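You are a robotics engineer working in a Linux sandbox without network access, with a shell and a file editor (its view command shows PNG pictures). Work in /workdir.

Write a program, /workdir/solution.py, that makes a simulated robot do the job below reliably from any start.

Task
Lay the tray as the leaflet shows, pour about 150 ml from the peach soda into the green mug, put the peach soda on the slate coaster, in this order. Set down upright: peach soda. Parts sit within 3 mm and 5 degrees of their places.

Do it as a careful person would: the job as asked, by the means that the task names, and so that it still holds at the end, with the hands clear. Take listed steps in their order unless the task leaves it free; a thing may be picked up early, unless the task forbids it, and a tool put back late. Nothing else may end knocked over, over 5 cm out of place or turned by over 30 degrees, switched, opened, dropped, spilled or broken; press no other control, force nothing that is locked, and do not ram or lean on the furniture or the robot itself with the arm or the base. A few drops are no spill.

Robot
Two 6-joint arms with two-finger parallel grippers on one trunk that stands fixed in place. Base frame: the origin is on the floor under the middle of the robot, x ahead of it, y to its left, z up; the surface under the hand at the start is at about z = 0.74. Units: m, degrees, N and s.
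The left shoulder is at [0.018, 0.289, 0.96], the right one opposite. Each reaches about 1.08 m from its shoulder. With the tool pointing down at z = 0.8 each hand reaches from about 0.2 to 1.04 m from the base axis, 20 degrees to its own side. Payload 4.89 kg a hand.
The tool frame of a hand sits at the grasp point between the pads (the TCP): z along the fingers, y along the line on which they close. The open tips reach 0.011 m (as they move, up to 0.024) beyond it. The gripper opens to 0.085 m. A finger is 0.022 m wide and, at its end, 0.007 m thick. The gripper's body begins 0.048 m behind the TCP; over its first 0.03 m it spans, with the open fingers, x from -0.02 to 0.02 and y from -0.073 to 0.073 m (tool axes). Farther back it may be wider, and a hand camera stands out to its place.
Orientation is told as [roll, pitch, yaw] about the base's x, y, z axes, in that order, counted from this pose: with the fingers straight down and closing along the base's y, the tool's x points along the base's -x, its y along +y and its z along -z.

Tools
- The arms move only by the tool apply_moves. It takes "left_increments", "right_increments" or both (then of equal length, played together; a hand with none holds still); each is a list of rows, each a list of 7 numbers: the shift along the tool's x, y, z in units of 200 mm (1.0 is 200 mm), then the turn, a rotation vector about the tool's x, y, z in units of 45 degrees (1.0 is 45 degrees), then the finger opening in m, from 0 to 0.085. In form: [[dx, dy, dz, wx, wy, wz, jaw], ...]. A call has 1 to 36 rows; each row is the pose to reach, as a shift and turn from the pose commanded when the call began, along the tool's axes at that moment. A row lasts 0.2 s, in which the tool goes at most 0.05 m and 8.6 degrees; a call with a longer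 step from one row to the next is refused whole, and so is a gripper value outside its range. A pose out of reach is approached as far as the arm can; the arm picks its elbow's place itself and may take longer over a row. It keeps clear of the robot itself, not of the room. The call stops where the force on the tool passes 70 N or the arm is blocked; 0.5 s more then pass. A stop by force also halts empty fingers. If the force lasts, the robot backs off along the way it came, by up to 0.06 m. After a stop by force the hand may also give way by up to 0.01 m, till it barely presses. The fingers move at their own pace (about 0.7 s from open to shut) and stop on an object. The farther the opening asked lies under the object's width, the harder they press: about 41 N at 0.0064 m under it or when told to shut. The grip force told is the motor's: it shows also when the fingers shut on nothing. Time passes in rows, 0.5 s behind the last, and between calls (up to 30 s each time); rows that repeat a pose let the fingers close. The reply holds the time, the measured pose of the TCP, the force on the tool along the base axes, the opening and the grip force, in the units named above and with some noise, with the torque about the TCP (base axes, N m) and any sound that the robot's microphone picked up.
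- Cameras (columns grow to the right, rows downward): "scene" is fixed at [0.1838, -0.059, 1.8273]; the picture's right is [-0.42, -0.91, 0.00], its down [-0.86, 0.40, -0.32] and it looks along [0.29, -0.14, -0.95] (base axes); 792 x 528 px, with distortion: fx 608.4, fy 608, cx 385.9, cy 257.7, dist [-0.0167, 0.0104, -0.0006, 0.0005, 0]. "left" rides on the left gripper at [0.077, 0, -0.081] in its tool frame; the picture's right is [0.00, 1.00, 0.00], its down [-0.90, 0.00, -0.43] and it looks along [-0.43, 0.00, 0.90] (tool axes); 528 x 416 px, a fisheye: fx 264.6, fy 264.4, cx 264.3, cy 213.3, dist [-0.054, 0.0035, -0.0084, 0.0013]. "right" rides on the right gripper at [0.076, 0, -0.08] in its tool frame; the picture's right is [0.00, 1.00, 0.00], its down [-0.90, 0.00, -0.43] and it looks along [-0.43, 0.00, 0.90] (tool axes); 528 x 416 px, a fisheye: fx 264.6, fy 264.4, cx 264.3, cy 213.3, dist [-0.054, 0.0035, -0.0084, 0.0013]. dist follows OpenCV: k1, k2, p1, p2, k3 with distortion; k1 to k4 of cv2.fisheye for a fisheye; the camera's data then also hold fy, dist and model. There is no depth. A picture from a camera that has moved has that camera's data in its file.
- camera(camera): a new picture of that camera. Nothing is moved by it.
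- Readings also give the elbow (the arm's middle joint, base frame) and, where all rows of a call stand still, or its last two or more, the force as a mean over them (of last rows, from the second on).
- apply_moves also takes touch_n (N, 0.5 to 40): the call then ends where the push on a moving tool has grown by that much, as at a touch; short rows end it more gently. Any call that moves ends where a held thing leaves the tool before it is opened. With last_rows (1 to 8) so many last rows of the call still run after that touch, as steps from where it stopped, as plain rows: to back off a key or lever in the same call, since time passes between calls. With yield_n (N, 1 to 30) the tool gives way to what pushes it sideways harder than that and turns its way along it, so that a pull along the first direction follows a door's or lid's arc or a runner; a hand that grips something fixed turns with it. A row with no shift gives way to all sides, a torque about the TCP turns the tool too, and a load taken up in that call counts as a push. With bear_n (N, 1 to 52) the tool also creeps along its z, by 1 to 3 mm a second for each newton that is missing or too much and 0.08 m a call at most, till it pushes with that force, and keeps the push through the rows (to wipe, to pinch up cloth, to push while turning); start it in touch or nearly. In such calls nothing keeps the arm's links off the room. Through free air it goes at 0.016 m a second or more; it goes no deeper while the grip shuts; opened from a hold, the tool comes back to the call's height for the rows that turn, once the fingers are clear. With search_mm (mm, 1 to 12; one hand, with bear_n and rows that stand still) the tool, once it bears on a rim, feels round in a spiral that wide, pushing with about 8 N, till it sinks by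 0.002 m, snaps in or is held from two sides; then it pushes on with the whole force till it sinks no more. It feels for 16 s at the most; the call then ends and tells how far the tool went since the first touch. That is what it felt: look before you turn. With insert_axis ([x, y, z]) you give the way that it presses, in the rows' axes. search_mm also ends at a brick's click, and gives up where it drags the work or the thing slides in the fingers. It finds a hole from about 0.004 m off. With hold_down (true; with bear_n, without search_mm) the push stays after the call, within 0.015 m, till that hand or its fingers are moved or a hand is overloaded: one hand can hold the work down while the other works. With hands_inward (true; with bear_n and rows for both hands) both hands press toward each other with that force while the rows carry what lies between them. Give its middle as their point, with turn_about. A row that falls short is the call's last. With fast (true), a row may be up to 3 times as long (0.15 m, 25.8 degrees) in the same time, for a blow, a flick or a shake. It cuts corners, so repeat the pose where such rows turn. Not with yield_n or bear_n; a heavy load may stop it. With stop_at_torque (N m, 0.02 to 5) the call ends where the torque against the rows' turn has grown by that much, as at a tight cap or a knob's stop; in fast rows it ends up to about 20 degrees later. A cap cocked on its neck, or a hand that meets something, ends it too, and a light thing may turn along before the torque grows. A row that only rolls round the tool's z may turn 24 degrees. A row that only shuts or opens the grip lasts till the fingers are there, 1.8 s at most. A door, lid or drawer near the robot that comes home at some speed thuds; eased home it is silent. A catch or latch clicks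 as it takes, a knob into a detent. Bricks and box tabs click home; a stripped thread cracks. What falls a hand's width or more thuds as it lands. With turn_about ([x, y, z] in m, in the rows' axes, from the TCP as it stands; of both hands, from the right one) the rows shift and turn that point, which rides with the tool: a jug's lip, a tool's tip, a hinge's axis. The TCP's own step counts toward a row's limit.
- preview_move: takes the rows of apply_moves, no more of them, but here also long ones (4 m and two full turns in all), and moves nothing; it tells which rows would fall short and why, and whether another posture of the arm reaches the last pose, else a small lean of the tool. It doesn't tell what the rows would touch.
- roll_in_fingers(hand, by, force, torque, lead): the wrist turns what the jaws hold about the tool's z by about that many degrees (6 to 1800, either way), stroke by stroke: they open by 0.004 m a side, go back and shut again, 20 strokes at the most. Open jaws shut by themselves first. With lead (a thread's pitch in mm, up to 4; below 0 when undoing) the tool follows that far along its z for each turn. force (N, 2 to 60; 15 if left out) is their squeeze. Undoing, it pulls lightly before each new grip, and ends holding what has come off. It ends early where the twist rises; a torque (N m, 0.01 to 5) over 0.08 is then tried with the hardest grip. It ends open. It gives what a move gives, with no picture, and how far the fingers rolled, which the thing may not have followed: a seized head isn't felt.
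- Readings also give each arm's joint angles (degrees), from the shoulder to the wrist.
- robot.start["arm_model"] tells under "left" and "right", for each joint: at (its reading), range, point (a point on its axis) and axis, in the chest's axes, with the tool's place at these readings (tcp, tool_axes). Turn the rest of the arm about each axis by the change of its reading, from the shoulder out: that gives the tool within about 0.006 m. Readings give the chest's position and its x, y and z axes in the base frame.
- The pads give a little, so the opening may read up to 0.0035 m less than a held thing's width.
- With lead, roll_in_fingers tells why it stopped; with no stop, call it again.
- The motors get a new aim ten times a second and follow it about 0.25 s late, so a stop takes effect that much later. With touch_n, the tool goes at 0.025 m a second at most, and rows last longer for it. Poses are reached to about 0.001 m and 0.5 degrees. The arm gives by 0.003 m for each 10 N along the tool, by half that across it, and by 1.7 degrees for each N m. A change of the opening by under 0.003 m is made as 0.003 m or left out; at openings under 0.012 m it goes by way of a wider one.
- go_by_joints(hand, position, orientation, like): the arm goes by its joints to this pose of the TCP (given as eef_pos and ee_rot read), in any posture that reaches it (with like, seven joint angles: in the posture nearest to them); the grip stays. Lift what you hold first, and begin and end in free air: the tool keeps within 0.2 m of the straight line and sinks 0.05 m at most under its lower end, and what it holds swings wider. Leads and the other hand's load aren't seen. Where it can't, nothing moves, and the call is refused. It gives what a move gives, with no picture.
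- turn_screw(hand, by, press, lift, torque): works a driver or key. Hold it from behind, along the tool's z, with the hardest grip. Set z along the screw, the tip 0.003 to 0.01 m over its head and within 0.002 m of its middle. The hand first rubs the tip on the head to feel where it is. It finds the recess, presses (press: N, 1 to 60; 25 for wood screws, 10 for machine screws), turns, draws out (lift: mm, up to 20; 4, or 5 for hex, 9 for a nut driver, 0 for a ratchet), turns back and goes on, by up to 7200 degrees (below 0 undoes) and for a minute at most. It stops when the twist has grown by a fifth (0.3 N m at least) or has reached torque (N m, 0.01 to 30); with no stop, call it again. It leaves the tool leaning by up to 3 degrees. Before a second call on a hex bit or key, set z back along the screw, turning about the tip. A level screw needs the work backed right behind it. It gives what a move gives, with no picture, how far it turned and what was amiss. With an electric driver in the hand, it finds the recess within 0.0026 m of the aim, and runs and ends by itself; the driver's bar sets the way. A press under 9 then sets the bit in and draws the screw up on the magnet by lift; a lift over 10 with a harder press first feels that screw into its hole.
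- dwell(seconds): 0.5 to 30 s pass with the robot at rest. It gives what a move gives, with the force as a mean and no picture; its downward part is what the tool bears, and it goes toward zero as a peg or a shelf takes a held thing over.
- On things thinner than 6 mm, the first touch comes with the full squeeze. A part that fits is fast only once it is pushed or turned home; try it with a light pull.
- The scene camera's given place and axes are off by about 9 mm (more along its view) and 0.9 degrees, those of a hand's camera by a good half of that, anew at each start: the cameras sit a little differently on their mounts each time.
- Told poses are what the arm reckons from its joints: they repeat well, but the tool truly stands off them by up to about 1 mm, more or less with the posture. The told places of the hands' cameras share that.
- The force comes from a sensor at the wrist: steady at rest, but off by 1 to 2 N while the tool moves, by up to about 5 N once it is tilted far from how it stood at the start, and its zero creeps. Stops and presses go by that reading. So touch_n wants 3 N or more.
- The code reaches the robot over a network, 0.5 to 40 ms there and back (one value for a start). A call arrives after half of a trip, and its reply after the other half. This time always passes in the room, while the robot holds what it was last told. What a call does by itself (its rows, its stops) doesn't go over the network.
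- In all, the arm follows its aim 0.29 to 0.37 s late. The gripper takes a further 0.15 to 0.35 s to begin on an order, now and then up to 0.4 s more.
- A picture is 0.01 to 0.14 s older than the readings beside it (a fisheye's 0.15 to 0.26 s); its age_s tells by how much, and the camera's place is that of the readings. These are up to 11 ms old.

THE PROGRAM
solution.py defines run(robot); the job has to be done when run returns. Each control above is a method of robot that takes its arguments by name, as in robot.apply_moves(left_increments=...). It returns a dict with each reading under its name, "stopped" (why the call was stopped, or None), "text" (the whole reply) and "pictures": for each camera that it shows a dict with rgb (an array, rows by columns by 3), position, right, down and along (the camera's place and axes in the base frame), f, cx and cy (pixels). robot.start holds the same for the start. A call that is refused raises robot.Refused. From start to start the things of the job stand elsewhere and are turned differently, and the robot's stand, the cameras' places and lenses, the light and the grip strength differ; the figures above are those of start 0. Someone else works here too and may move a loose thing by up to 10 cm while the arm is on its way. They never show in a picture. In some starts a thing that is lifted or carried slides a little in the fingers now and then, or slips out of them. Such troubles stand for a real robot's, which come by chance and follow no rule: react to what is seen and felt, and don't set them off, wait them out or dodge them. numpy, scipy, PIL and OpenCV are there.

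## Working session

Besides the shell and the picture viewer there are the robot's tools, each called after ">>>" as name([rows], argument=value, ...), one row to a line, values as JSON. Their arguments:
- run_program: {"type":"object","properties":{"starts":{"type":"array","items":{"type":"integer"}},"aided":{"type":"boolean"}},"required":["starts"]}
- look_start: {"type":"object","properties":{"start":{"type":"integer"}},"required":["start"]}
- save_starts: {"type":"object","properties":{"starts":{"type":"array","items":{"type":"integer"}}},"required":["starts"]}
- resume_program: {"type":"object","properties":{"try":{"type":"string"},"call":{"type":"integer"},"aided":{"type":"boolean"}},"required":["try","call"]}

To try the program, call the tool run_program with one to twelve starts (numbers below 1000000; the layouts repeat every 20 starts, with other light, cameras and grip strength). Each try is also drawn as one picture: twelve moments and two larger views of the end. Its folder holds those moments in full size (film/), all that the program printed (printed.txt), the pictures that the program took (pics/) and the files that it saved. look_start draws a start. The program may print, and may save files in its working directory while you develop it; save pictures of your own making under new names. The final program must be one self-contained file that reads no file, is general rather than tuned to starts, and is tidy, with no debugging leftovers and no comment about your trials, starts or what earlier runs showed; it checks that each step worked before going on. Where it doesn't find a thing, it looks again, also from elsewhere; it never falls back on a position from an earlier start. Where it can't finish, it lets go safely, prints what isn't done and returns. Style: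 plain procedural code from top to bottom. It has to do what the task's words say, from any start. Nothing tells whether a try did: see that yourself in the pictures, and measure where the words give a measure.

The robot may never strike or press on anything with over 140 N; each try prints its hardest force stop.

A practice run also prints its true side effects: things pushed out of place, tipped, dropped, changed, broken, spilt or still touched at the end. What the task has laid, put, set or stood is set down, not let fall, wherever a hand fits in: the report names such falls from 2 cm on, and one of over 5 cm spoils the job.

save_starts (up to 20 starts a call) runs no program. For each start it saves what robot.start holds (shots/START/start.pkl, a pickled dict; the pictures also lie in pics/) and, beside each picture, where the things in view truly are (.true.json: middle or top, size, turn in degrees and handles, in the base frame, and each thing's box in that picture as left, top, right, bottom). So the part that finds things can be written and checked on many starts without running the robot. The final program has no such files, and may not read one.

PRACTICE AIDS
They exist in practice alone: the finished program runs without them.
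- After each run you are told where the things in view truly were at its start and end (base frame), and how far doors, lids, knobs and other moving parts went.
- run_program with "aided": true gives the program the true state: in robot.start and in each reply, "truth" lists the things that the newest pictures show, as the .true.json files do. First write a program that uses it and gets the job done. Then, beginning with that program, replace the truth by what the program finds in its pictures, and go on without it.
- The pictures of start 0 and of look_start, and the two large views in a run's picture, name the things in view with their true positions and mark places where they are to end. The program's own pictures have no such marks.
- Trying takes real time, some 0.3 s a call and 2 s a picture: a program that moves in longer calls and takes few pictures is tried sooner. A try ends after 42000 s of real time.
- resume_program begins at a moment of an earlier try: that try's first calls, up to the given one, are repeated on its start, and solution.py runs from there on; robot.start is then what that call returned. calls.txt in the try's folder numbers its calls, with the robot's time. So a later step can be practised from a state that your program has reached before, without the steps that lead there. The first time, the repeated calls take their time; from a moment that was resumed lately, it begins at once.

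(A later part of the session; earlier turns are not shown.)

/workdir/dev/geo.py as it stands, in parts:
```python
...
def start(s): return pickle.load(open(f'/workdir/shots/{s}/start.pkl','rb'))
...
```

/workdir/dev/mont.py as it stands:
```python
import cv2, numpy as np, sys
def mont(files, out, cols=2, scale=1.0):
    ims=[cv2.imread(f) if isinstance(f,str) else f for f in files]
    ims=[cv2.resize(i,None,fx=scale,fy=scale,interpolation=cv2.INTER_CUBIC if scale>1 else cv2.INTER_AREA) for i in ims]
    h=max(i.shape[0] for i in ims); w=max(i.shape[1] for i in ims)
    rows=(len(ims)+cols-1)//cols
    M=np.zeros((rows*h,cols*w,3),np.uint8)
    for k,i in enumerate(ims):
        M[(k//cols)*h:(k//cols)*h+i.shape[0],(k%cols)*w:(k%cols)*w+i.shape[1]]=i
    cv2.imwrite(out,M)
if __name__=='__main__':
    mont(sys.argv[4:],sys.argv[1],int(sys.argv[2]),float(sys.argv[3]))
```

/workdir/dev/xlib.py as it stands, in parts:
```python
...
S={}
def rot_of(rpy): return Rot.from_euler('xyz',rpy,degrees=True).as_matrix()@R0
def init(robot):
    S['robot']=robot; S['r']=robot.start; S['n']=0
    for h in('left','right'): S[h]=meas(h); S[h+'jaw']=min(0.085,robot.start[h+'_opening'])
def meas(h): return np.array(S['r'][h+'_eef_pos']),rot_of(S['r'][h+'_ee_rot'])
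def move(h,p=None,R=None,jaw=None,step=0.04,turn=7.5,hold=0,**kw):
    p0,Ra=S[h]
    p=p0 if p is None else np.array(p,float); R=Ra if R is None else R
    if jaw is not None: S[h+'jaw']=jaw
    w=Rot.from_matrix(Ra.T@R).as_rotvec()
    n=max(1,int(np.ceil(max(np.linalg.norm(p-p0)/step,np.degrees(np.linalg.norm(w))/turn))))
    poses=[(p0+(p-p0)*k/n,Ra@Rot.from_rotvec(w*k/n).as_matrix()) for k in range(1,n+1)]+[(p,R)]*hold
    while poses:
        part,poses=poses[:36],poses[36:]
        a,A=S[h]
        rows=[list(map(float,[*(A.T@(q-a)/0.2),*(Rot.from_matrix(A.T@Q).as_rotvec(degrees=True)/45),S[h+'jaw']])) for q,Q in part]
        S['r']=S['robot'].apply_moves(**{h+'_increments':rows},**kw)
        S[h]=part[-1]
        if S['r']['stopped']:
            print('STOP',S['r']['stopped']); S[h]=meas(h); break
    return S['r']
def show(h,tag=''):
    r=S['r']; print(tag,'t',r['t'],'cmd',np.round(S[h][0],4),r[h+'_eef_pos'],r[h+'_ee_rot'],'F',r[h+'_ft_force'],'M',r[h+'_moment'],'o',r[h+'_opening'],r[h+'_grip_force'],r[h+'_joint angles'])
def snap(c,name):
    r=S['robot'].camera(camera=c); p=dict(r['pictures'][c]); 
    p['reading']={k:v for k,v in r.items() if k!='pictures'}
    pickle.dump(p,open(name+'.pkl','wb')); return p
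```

View /workdir/dev/a.png

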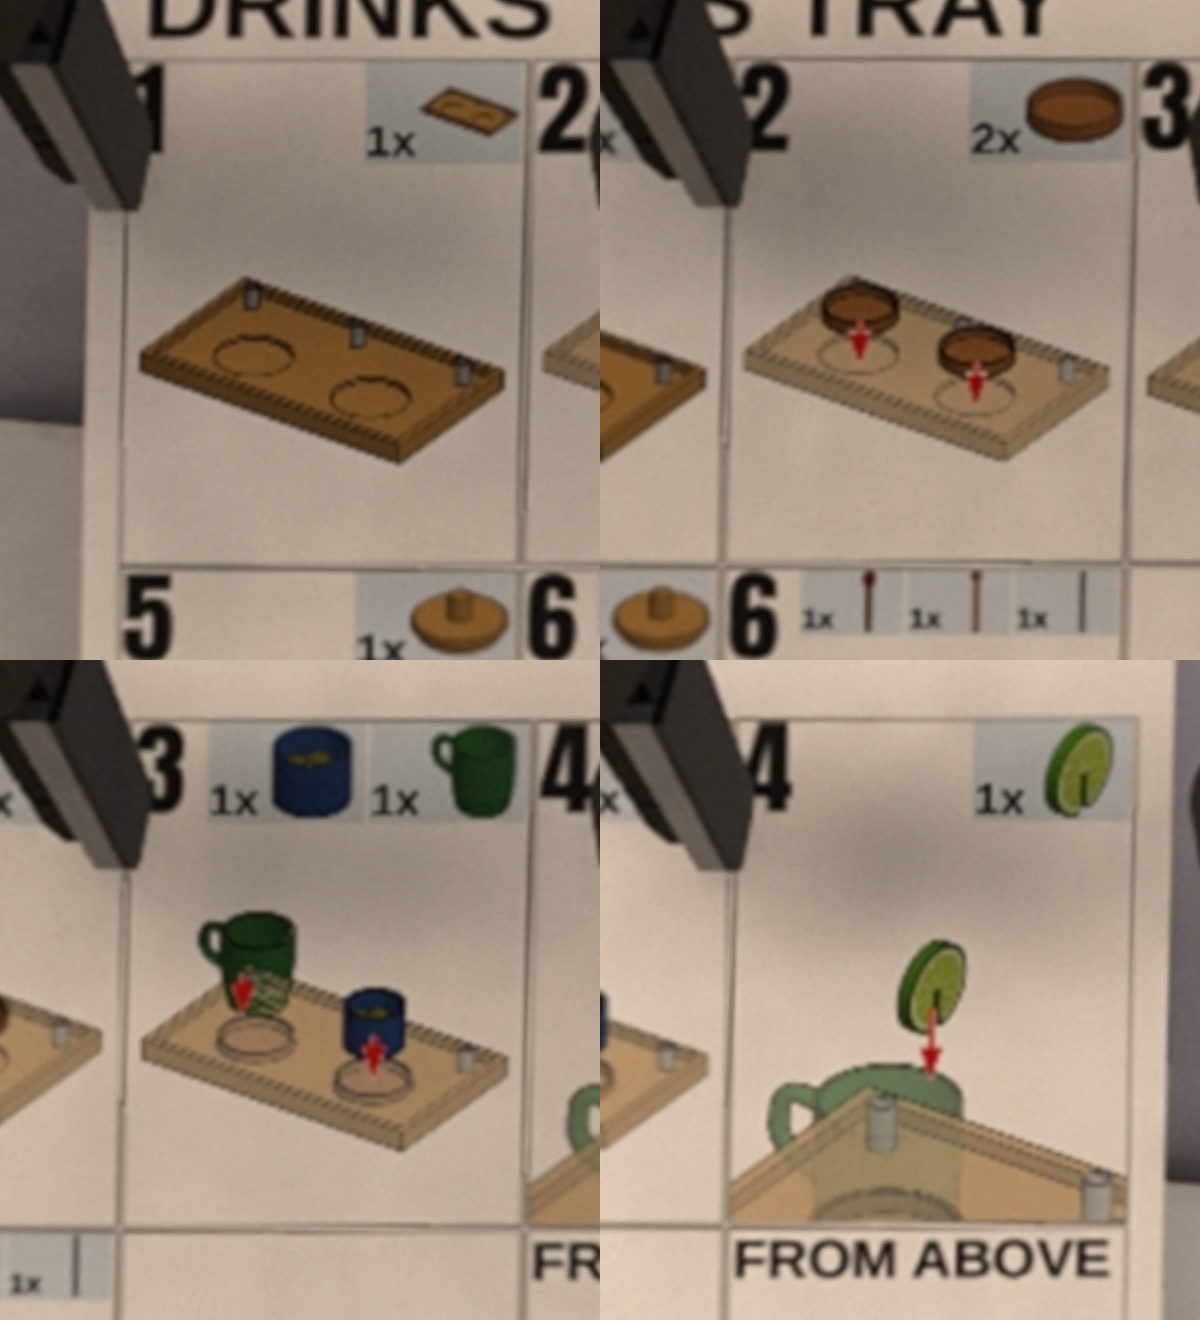

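View /workdir/dev/b.png

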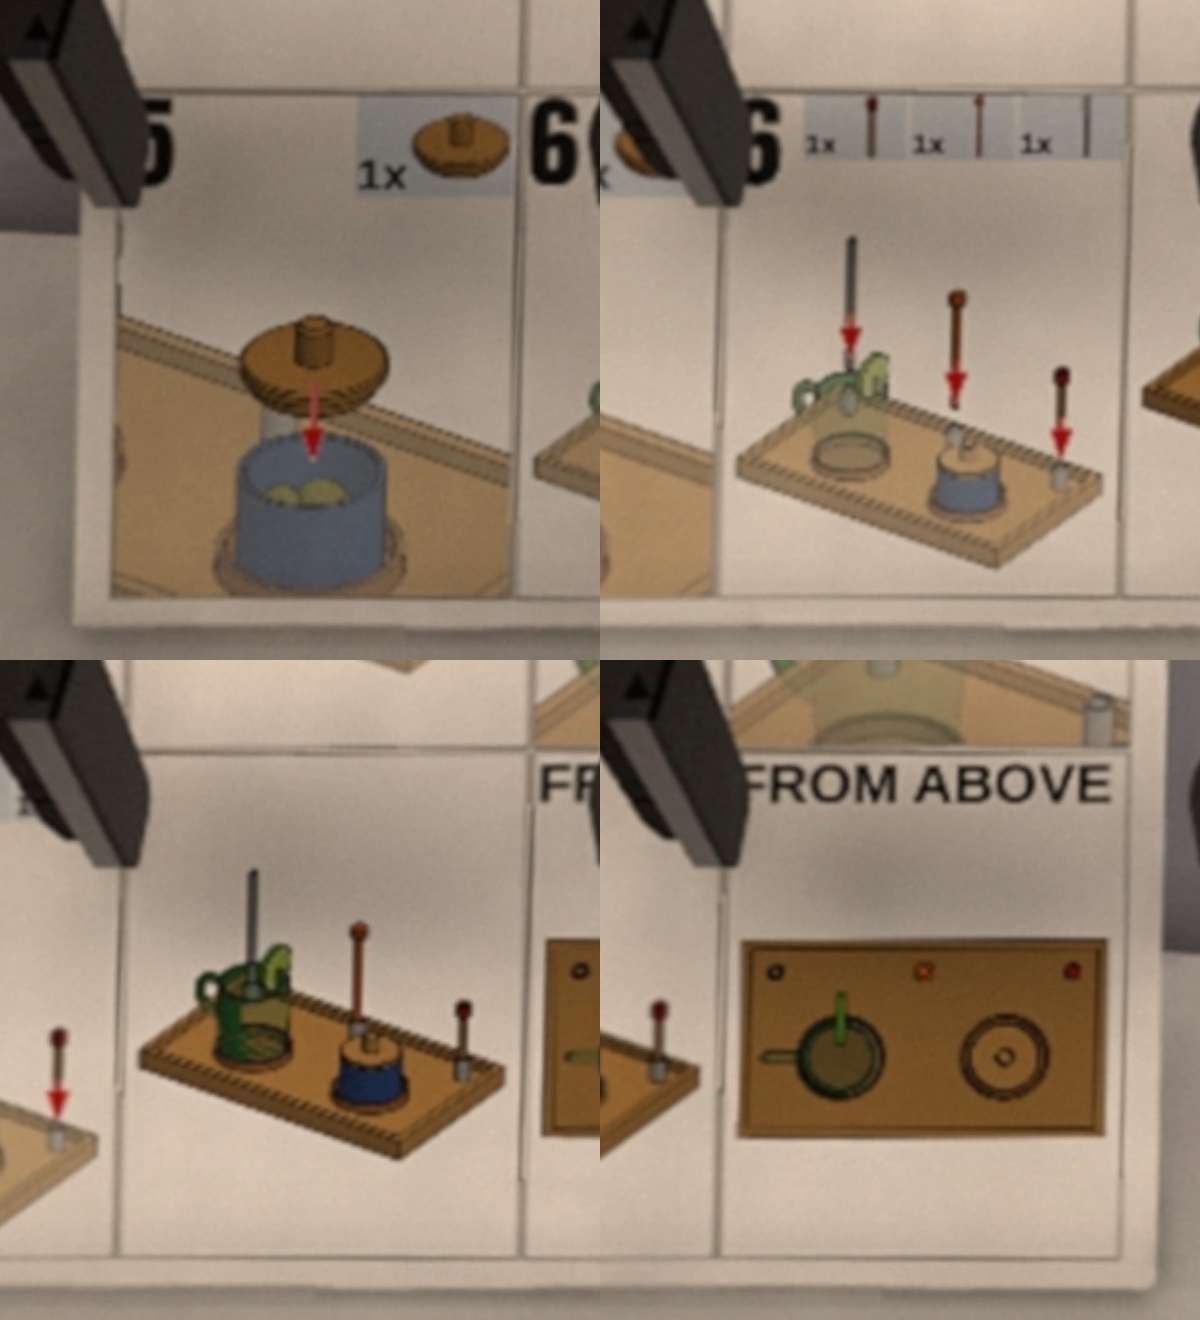

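```bash
cd /workdir
cat > dev/x2.py <<'E'
def T(name,i=0): return [t for t in S['truth'] if t['name']==name and 'centre' in t][i]
CAM=np.array([0.0765,0,-0.0805]); AL=np.array([-0.43,0,0.903])
def look(h,tgt,d,pitch,yaw,name,off=8):
    R=rot_of([0,pitch,yaw]); a=np.radians(25.4-off); al=np.array([-np.sin(a),0,np.cos(a)])
    p=np.array(tgt)-R@al*d-R@CAM
    if np.linalg.norm(p[:2]-S[h][0][:2])>0.03 and min(p[2],S[h][0][2])<0.97:
        move(h,[*S[h][0][:2],max(0.99,S[h][0][2])]); move(h,[*p[:2],max(0.99,p[2])],R)
    move(h,p,R,hold=2); show(h,name); snap(h,name)
def run(robot):
    init(robot); S['truth']=robot.start['truth']
    tray=np.array([0.54,-0.05,0.75])
    k=0
    for yaw,pitch,d in((0,0,0.3),(60,0,0.28),(120,0,0.28),(170,0,0.28),(90,17,0.28),(0,17,0.2),(-60,0,0.28),(-110,0,0.28),(-90,-25,0.3),(0,-30,0.25)):
        look('left',tray,d,pitch,yaw,f'trayL{k}'); k+=1
    for j,y in enumerate((0.08,-0.05,-0.18)):
        look('left',[0.605,y,0.78],0.14,17,0,f'sock{j}a')
        look('left',[0.605,y,0.78],0.14,-25,0,f'sock{j}b')
    for n,nm in(('green mug','mug'),('lime slice','lime')):
        c=np.array(T(n)['centre'])
        look('left',c,0.19,17,0,nm+'0'); look('left',c,0.19,0,0,nm+'1'); look('left',c,0.16,-35,0,nm+'2',0)
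        look('left',c,0.19,0,-80,nm+'3'); look('left',c,0.16 if nm=='mug' else 0.14,-40,-80,nm+'4',0)
    c=np.array(T('olive pick')['centre'])
    look('left',c,0.26,17,0,'blk0'); look('left',c,0.26,0,0,'blk1'); look('left',c+[0,0,.02],0.2,-40,-12,'blk2')
    move('left',[0.45,0.35,1.1]); move('left',[0.45,0.45,1.15],rot_of([0,0,0]))
    for n,nm in(('cork saucer','sau'),('olive pot','pot'),('olive pot lid','lid')):
        c=np.array(T(n)['centre'])
        look('right',c,0.16,17,0,nm+'0'); look('right',c,0.17,0,0,nm+'1'); look('right',c,0.17,0,90,nm+'2'); look('right',c,0.14,-35,20,nm+'3',0)
    c=np.array(T('peach soda')['centre'])
    look('right',c,0.3,0,0,'bot0'); look('right',c,0.22,-45,-10,'bot1',12)
    k=0
    for yaw,pitch,d in((0,0,0.3),(-60,0,0.28),(-120,0,0.28),(0,17,0.2),(60,0,0.28),(110,0,0.28),(0,-30,0.25)):
        look('right',tray,d,pitch,yaw,f'trayR{k}'); k+=1
    for s in (0.5,1,2,2,5,5,10,10):
        r=robot.dwell(seconds=s); print(s,{k:v for k,v in r.items() if 'force' in k or 'moment' in k})
    print(r['text'])
E
cat dev/xlib.py dev/x2.py > solution.py
```

```text
(no output)
```

>>> run_program(starts=[0], aided=true)

```text
start 0: the program ran to its end; ended at 280 s after 186 calls; force stops 0; side effects: none; picture: runs/003_start0/film.png
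truly, at the start (base frame, m): cork saucer middle [0.383, -0.147, 0.748], turned 12.0 degrees; cork saucer middle [0.43, -0.349, 0.748], turned -68.0 degrees; green mug middle [0.414, 0.201, 0.784], turned 110.0 degrees; lime slice middle [0.415, 0.323, 0.78], turned 10.0 degrees; olive pot middle [0.54, -0.302, 0.765], turned 19.0 degrees; olive pot lid middle [0.404, -0.49, 0.756], turned 7.0 degrees; steel straw middle [0.547, 0.196, 0.826], turned -102.0 degrees; stirrer middle [0.567, 0.294, 0.816], turned -102.0 degrees; olive pick middle [0.557, 0.245, 0.792], turned -102.0 degrees; peach soda middle [0.587, -0.585, 0.847], turned -112.0 degrees; slate coaster top [0.573, -0.442, 0.748], turned 87.0 degrees; slate coaster middle [0.573, -0.442, 0.744], turned 87.0 degrees; straw block middle [0.557, 0.245, 0.758], turned -102.0 degrees; bottle cap middle [0.478, -0.564, 0.748], turned 154.0 degrees; drinks tray middle [0.54, -0.05, 0.76], turned -90.0 degrees; garnish dish middle [0.45, 0.329, 0.76], turned -80.0 degrees
truly, at the end (base frame, m): cork saucer middle [0.383, -0.147, 0.748], turned 12.0 degrees; cork saucer middle [0.43, -0.349, 0.748], turned -68.0 degrees; green mug middle [0.414, 0.201, 0.784], turned 110.0 degrees; lime slice middle [0.415, 0.323, 0.78], turned 10.0 degrees; olive pot middle [0.54, -0.302, 0.765], turned 19.0 degrees; olive pot lid middle [0.404, -0.49, 0.756], turned 7.0 degrees; steel straw middle [0.547, 0.196, 0.826], turned -102.0 degrees; stirrer middle [0.567, 0.294, 0.817], turned -101.0 degrees; olive pick middle [0.557, 0.245, 0.792], turned -102.0 degrees; peach soda middle [0.587, -0.585, 0.847], turned -112.0 degrees; slate coaster top [0.573, -0.442, 0.748], turned 87.0 degrees; drinks tray middle [0.54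, -0.05, 0.76], turned -90.0 degrees; straw block middle [0.557, 0.245, 0.758], turned -102.0 degrees; garnish dish middle [0.45, 0.329, 0.76], turned -80.0 degrees; leaflet middle [0.884, -0.11, 0.873], turned -82.0 degrees
right_mean force': [-0.71, 0.51, 2.74], 'right_moment': [-0.1, 0.14, -0.07], 'right_grip_force': 0.0}
2 {'left_ft_force': [0.8, 0.2, 0.1], 'left_mean force': [0.97, 0.0, 0.3], 'left_moment': [-0.05, 0.12, 0.02], 'left_grip_force': 0.1, 'right_ft_force': [-0.6, 0.6, 2.9], 'right_mean force': [-0.66, 0.54, 2.74], 'right_moment': [-0.11, 0.13, -0.07], 'right_grip_force': 0.1}
2 {'left_ft_force': [1.0, 0.1, 0.1], 'left_mean force': [0.95, 0.0, 0.3], 'left_moment': [-0.03, 0.15, 0.02], 'left_grip_force': 0.1, 'right_ft_force': [-0.7, 0.6, 2.7], 'right_mean force': [-0.62, 0.56, 2.77], 'right_moment': [-0.11, 0.1, -0.08], 'right_grip_force': 0.1}
5 {'left_ft_force': [0.8, -0.1, 0.3], 'left_mean force': [0.94, 0.04, 0.3], 'left_moment': [-0.01, 0.11, 0.02], 'left_grip_force': 0.0, 'right_ft_force': [-0.5, 0.5, 2.8], 'right_mean force': [-0.63, 0.56, 2.71], 'right_moment': [-0.1, 0.14, -0.07], 'right_grip_force': 0.0}
5 {'left_ft_force': [1.0, 0.1, 0.4], 'left_mean force': [0.95, 0.07, 0.33], 'left_moment': [-0.02, 0.14, 0.02], 'left_grip_force': 0.0, 'right_ft_force': [-0.5, 0.8, 2.7], 'right_mean force': [-0.63, 0.61, 2.67], 'right_moment': [-0.13, 0.13, -0.09], 'right_grip_force': 0.1}
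10 {'left_ft_force': [0.7, 0.2, 0.3], 'left_mean force': [0.97, 0.04, 0.34], 'left_moment': [-0.04, 0.11, 0.02], 'left_grip_force': 0.1, 'right_ft_force': [-0.5, 0.9, 2.6], 'right_mean force': [-0.62, 0.67, 2.68], 'right_moment': [-0.14, 0.11, -0.1], 'right_grip_force': 0.1}
10 {'left_ft_force': [1.0, 0.2, 0.2], 'left_mean force': [0.94, 0.05, 0.35], 'left_moment': [-0.04, 0.14, 0.02], 'left_grip_force': 0.1, 'right_ft_force': [-0.8, 0.7, 2.6], 'right_mean force': [-0.53, 0.72, 2.69], 'right_moment': [-0.13, 0.09, -0.08], 'right_grip_force': 0.0}
t: 279.9
left_eef_pos: [0.6849, 0.4484, 1.1384]
left_ee_rot: [0.0, -3.0, -27.4]
left_ft_force: [1.0, 0.2, 0.2]
left_mean force: [0.94, 0.05, 0.35]
left_moment: [-0.04, 0.14, 0.02]
left_opening: 0.0853
left_grip_force: 0.1
left_joint angles: [-15.8, 14.7, 0.0, 74.5, 91.4, 88.0, -43.1]
left_elbow: [0.1663, 0.4429, 1.371]
right_eef_pos: [0.4624, -0.0501, 0.9732]
right_ee_rot: [0.2, -30.0, 0.1]
right_ft_force: [-0.8, 0.7, 2.6]
right_mean force: [-0.53, 0.72, 2.69]
right_moment: [-0.13, 0.09, -0.08]
right_opening: 0.0853
right_grip_force: 0.0
right_joint angles: [35.9, 6.1, 0.0, 122.0, 153.4, 106.8, 31.9]
right_elbow: [0.0931, -0.3879, 1.3829]
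chest position: [0.0001, 0.0, 0.96]
chest axes: [[1.0, 0.0, 0.0], [0.0, 1.0, 0.0], [0.0, 0.0, 1.0]]
```

```bash
cd /workdir; d=$(ls -d runs/*|tail -1); echo $d; grep -v "^left_\|^right_" $d/printed.txt | cut -c1-170 | awk 'NR%4==0 || /force|STOP/'; tail -22 $d/printed.txt
```

```text
runs/003_start0
trayL3 t 11.5 cmd [ 0.5471 -0.0513  0.9367] [0.5461, -0.0537, 0.9364] [0.1, -0.1, 142.5] F [0.5, 0.0, 0.3] M [-0.02, 0.06, 0.01] o 0.0853 0.1 [32.8, 28.8, 0.0, 84.2, 113.
trayL7 t 30.6 cmd [ 0.5425 -0.0432  0.9367] [0.5453, -0.0445, 0.9369] [0.1, -0.1, -137.4] F [1.0, 0.0, -0.3] M [-0.02, 0.15, 0.0] o 0.0853 0.0 [32.2, 27.8, 0.0, 85.8, 113
sock0b t 51.3 cmd [0.614  0.08   0.8428] [0.6656, 0.0323, 0.8424] [-0.1, -25.1, -27.5] F [0.6, 0.0, 0.9] M [0.02, 0.16, -0.02] o 0.0853 0.0 [20.9, 35.2, 0.0, 101.9, 162.1
sock2b t 72.8 cmd [ 0.614  -0.18    0.8428] [0.5526, -0.1931, 0.8409] [-0.1, -27.8, -27.5] F [1.9, -0.8, 0.9] M [0.14, 0.33, 0.0] o 0.0853 0.0 [43.7, 43.0, 0.0, 88.8, 158
mug3 t 91.2 cmd [0.4174 0.1816 0.8848] [0.5435, 0.2191, 0.8728] [2.9, -0.5, -107.5] F [1.4, -0.5, 0.2] M [0.07, 0.2, 0.02] o 0.0853 0.1 [7.2, 14.0, 0.0, 118.1, 134.8, 89.
lime2 t 108.8 cmd [0.3847 0.323  0.837 ] [0.5823, 0.3581, 0.823] [-0.3, -37.8, -27.4] F [2.1, -0.1, 1.4] M [0.08, 0.41, -0.07] o 0.0853 0.1 [-21.2, 24.4, 0.0, 140.4, 191.
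blk1 t 129.7 cmd [0.5557 0.245  0.9596] [0.6926, 0.2134, 0.9535] [-0.1, -2.8, -27.4] F [1.2, 0.0, 0.6] M [-0.01, 0.17, 0.02] o 0.0853 0.0 [6.1, 25.0, 0.0, 88.2, 115.9, 88
sau2 t 151.2 cmd [ 0.383  -0.1213  0.8297] [0.3831, -0.1212, 0.83] [-0.1, 0.2, 89.7] F [0.9, -0.1, 1.1] M [0.01, 0.13, 0.01] o 0.0853 0.1 [25.2, 10.2, 0.0, 131.2, 141.3, 
pot2 t 171.7 cmd [ 0.54   -0.2763  0.8467] [0.54, -0.2764, 0.8468] [-0.1, 0.1, 89.8] F [0.1, 0.3, 1.1] M [-0.05, 0.03, 0.01] o 0.0853 0.1 [1.2, 15.0, 0.0, 121.0, 136.0, 9
lid2 t 191.9 cmd [ 0.404  -0.4643  0.8377] [0.4038, -0.464, 0.8378] [-0.1, 0.0, 89.9] F [-0.1, -0.2, 0.3] M [0.02, 0.0, 0.0] o 0.0853 0.0 [-30.0, -3.8, 0.0, 144.7, 141.0,
trayR0 t 213.5 cmd [ 0.5268 -0.05    0.9558] [0.5267, -0.0503, 1.0414] [0.1, 0.0, -0.2] F [-0.4, -0.3, 1.0] M [0.02, -0.03, -0.02] o 0.0853 0.1 [25.3, 13.4, 0.0, 89.9, 10
trayR4 t 231.3 cmd [ 0.5364 -0.0563  0.9367] [0.5361, -0.0567, 1.022] [0.1, 0.0, 59.9] F [0.1, -0.3, 0.4] M [0.05, -0.01, 0.0] o 0.0853 0.0 [24.4, 14.6, 0.0, 91.3, 105.8,
0.5 {'left_ft_force': [0.9, -0.1, 0.3], 'left_mean force': [0.97, -0.02, 0.34], 'left_moment': [0.0, 0.12, 0.02], 'left_grip_force': 0.0, 'right_ft_force': [-0.8, 0.5, 2.
1 {'left_ft_force': [1.0, 0.0, 0.3], 'left_mean force': [0.97, -0.01, 0.33], 'left_moment': [-0.01, 0.14, 0.02], 'left_grip_force': 0.1, 'right_ft_force': [-0.4, 0.5, 2.9
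2 {'left_ft_force': [0.8, 0.2, 0.1], 'left_mean force': [0.97, 0.0, 0.3], 'left_moment': [-0.05, 0.12, 0.02], 'left_grip_force': 0.1, 'right_ft_force': [-0.6, 0.6, 2.9], 
2 {'left_ft_force': [1.0, 0.1, 0.1], 'left_mean force': [0.95, 0.0, 0.3], 'left_moment': [-0.03, 0.15, 0.02], 'left_grip_force': 0.1, 'right_ft_force': [-0.7, 0.6, 2.7], 
5 {'left_ft_force': [0.8, -0.1, 0.3], 'left_mean force': [0.94, 0.04, 0.3], 'left_moment': [-0.01, 0.11, 0.02], 'left_grip_force': 0.0, 'right_ft_force': [-0.5, 0.5, 2.8]
5 {'left_ft_force': [1.0, 0.1, 0.4], 'left_mean force': [0.95, 0.07, 0.33], 'left_moment': [-0.02, 0.14, 0.02], 'left_grip_force': 0.0, 'right_ft_force': [-0.5, 0.8, 2.7]
10 {'left_ft_force': [0.7, 0.2, 0.3], 'left_mean force': [0.97, 0.04, 0.34], 'left_moment': [-0.04, 0.11, 0.02], 'left_grip_force': 0.1, 'right_ft_force': [-0.5, 0.9, 2.6
10 {'left_ft_force': [1.0, 0.2, 0.2], 'left_mean force': [0.94, 0.05, 0.35], 'left_moment': [-0.04, 0.14, 0.02], 'left_grip_force': 0.1, 'right_ft_force': [-0.8, 0.7, 2.6
chest position: [0.0001, 0.0, 0.96]
10 {'left_ft_force': [1.0, 0.2, 0.2], 'left_mean force': [0.94, 0.05, 0.35], 'left_moment': [-0.04, 0.14, 0.02], 'left_grip_force': 0.1, 'right_ft_force': [-0.8, 0.7, 2.6], 'right_mean force': [-0.53, 0.72, 2.69], 'right_moment': [-0.13, 0.09, -0.08], 'right_grip_force': 0.0}
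t: 279.9
left_eef_pos: [0.6849, 0.4484, 1.1384]
left_ee_rot: [0.0, -3.0, -27.4]
left_ft_force: [1.0, 0.2, 0.2]
left_mean force: [0.94, 0.05, 0.35]
left_moment: [-0.04, 0.14, 0.02]
left_opening: 0.0853
left_grip_force: 0.1
left_joint angles: [-15.8, 14.7, 0.0, 74.5, 91.4, 88.0, -43.1]
left_elbow: [0.1663, 0.4429, 1.371]
right_eef_pos: [0.4624, -0.0501, 0.9732]
right_ee_rot: [0.2, -30.0, 0.1]
right_ft_force: [-0.8, 0.7, 2.6]
right_mean force: [-0.53, 0.72, 2.69]
right_moment: [-0.13, 0.09, -0.08]
right_opening: 0.0853
right_grip_force: 0.0
right_joint angles: [35.9, 6.1, 0.0, 122.0, 153.4, 106.8, 31.9]
right_elbow: [0.0931, -0.3879, 1.3829]
chest position: [0.0001, 0.0, 0.96]
chest axes: [[1.0, 0.0, 0.0], [0.0, 1.0, 0.0], [0.0, 0.0, 1.0]]
```

```bash
cd /workdir && python3 - <<'E'
s=open('dev/xlib.py').read()
s=s.replace("""        if S['r']['stopped']:""","""        m,M=meas(h)
        if np.linalg.norm(m-S[h][0])>0.004 or Rot.from_matrix(M.T@S[h][1]).magnitude()>0.03:
            print('SHORT',np.round(m-S[h][0],3),[l for l in S['r']['text'].split('\\n') if not l.startswith(('left_','right_','chest','t:'))]); S[h]=(m,M)
        if S['r']['stopped']:""")
open('dev/xlib.py','w').write(s)
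s=open('dev/x2.py').read()
s=s.replace("(170,0,0.28),","(135,10,0.28),").replace("    print(r['text'])\n","").replace("for s in (0.5,1,2,2,5,5,10,10):","for s in ():")
s+="    print('.'*3000)\n"
open('dev/x2.py','w').write(s)
E
cat dev/xlib.py dev/x2.py > solution.py
```

```text
(no output)
```

>>> run_program(starts=[0], aided=true)

```text
start 0: the program ran to its end; ended at 241 s after 180 calls; force stops 0; side effects: none; picture: runs/004_start0/film.png
truly, at the start (base frame, m): cork saucer middle [0.383, -0.147, 0.748], turned 12.0 degrees; cork saucer middle [0.43, -0.349, 0.748], turned -68.0 degrees; green mug middle [0.414, 0.201, 0.784], turned 110.0 degrees; lime slice middle [0.415, 0.323, 0.78], turned 10.0 degrees; olive pot middle [0.54, -0.302, 0.765], turned 19.0 degrees; olive pot lid middle [0.404, -0.49, 0.756], turned 7.0 degrees; steel straw middle [0.547, 0.196, 0.826], turned -102.0 degrees; stirrer middle [0.567, 0.294, 0.816], turned -102.0 degrees; olive pick middle [0.557, 0.245, 0.792], turned -102.0 degrees; peach soda middle [0.587, -0.585, 0.847], turned -112.0 degrees; slate coaster top [0.573, -0.442, 0.748], turned 87.0 degrees; slate coaster middle [0.573, -0.442, 0.744], turned 87.0 degrees; straw block middle [0.557, 0.245, 0.758], turned -102.0 degrees; bottle cap middle [0.478, -0.564, 0.748], turned 154.0 degrees; drinks tray middle [0.54, -0.05, 0.76], turned -90.0 degrees; garnish dish middle [0.45, 0.329, 0.76], turned -80.0 degrees
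truly, at the end (base frame, m): cork saucer middle [0.383, -0.147, 0.748], turned 12.0 degrees; cork saucer middle [0.43, -0.349, 0.748], turned -68.0 degrees; green mug middle [0.414, 0.201, 0.784], turned 110.0 degrees; lime slice middle [0.415, 0.323, 0.78], turned 10.0 degrees; olive pot middle [0.54, -0.302, 0.765], turned 19.0 degrees; olive pot lid middle [0.381, -0.428, 0.756], turned 6.0 degrees; steel straw middle [0.547, 0.196, 0.826], turned -102.0 degrees; stirrer middle [0.567, 0.294, 0.816], turned -102.0 degrees; olive pick middle [0.557, 0.245, 0.792], turned -102.0 degrees; peach soda middle [0.587, -0.585, 0.847], turned -112.0 degrees; slate coaster top [0.573, -0.442, 0.748], turned 87.0 degrees; drinks tray middle [0.54, -0.05, 0.76], turned -90.0 degrees; straw block middle [0.557, 0.245, 0.758], turned -102.0 degrees; garnish dish middle [0.45, 0.329, 0.76], turned -80.0 degrees; leaflet middle [0.884, -0.11, 0.873], turned -82.0 degrees; slate coaster middle [0.573, -0.442, 0.744], turned 87.0 degrees
...........................................................................................................................................................................................................................................................................................................................................................................................................................................................................................................................................................................................................................................................................................................................................................................................................................................................................................................................................................................................................................................................................................................................................................................................................................................................................................................................................................................................................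........................................................................................................................................................................................................................................................................................................................................................................................................................................................................................................................................................................................................................................................................................................................................................................................................................................................................................................................................................................................................................................................................................................................................................................................
```

```bash
cd /workdir; d=$(ls -d runs/*|tail -1); echo $d; grep -A1 "SHORT\|STOP" $d/printed.txt | cut -c1-400; cat > dev/pm.py <<'E'
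import sys,pickle,cv2,numpy as np
sys.path.insert(0,'/workdir/dev')
from mont import mont
d=sys.argv[1]; out=sys.argv[2]; cols=int(sys.argv[3]); sc=float(sys.argv[4]); crop=eval(sys.argv[5])
ims=[]
for n in sys.argv[6:]:
    im=pickle.load(open(f'{d}/{n}.pkl','rb'))['rgb'][...,::-1].copy()
    if crop: im=im[crop[1]:crop[3],crop[0]:crop[2]].copy()
    im=cv2.resize(cv2.convertScaleAbs(im,alpha=1.4),None,fx=sc,fy=sc,interpolation=cv2.INTER_CUBIC)
    cv2.putText(im,n,(4,16),0,0.55,(0,255,255),1); ims.append(im)
mont(ims,out,cols,1.0)
E
python3 dev/pm.py $d dev/a.png 3 1 None trayL0 trayL2 trayL5 trayL9 sock0a sock1b blk0 blk1 blk2; python3 dev/pm.py $d dev/b.png 4 1.6 "(144,60,384,300)" mug0 mug1 mug2 mug4 lime0 lime1 lime2 lime3 lime4 bot0 bot1 sock1a;  python3 dev/pm.py $d dev/c.png 3 2.2 "(164,90,364,290)" sau0 sau1 sau3 pot0 pot1 pot3 lid0 lid1 lid3
```

```text
runs/004_start0
SHORT [-0.003  0.011 -0.   ] ['left hand out of reach, approached as far as the arm can: row 6 (row 6: joint 3 at its end (1 is at the shoulder); short by 0.012 m and 4.0 degrees)', "left joints allow a turn about the tool's z of: [200.0, -140.0]"]
sock2a t 68.8 cmd [ 0.6536 -0.18    0.8206] [0.6534, -0.1805, 0.8211] [-0.1, 17.2, 0.0] F [0.6, 0.9, -0.5] M [-0.13, 0.07, 0.07] o 0.0853 0.1 [33.5, 69.5, 0.0, 25.1, 80.2, 80.6, 32.3]
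SHORT [-0.002  0.001 -0.057] ['left hand out of reach, approached as far as the arm can: row 4 (row 4: joint 3 at its end (1 is at the shoulder); short by 0.023 m and 0.0 degrees)', "left joints allow a turn about the tool's z of: [200.0, -140.0]"]
sock2b t 74.0 cmd [ 0.614  -0.18    0.8428] [0.6128, -0.1795, 0.8424] [-0.2, -25.0, -0.2] F [1.0, -0.2, 1.2] M [0.0, 0.25, 0.03] o 0.0853 0.0 [42.7, 47.9, 0.0, 75.5, 142.6, 106.4, 39.7]
--
SHORT [0.001 0.001 0.115] ["left hand out of reach, approached as far as the arm can: row 2 (row 2: the arm would meet the robot's body; short by 0.038 m and 0.0 degrees)", "left joints allow a turn about the tool's z of: [160.0, -180.0]"]
lime2 t 111.0 cmd [0.3855 0.3239 0.9515] [0.3855, 0.3239, 0.9515] [0.0, -34.9, -0.3] F [1.5, -1.5, 1.3] M [0.14, 0.34, 0.12] o 0.0853 0.0 [-12.6, -36.7, 0.0, 158.6, 156.1, 82.7, -10.7]
--
SHORT [-0.    -0.     0.085] ["right hand out of reach, approached as far as the arm can: row 3 (row 3: the arm would meet the robot's body; short by 0.011 m and 0.0 degrees)", "right joints allow a turn about the tool's z of: [260.0, -90.0]"]
lid3 t 198.9 cmd [ 0.3916 -0.4947  0.8882] [0.3916, -0.4947, 0.8882] [0.1, -35.2, 20.1] F [-0.2, 1.0, 3.7] M [-0.26, 0.29, -0.13] o 0.0853 0.0 [-66.3, -29.8, 0.0, 158.9, 131.6, 54.8, -85.6]
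```

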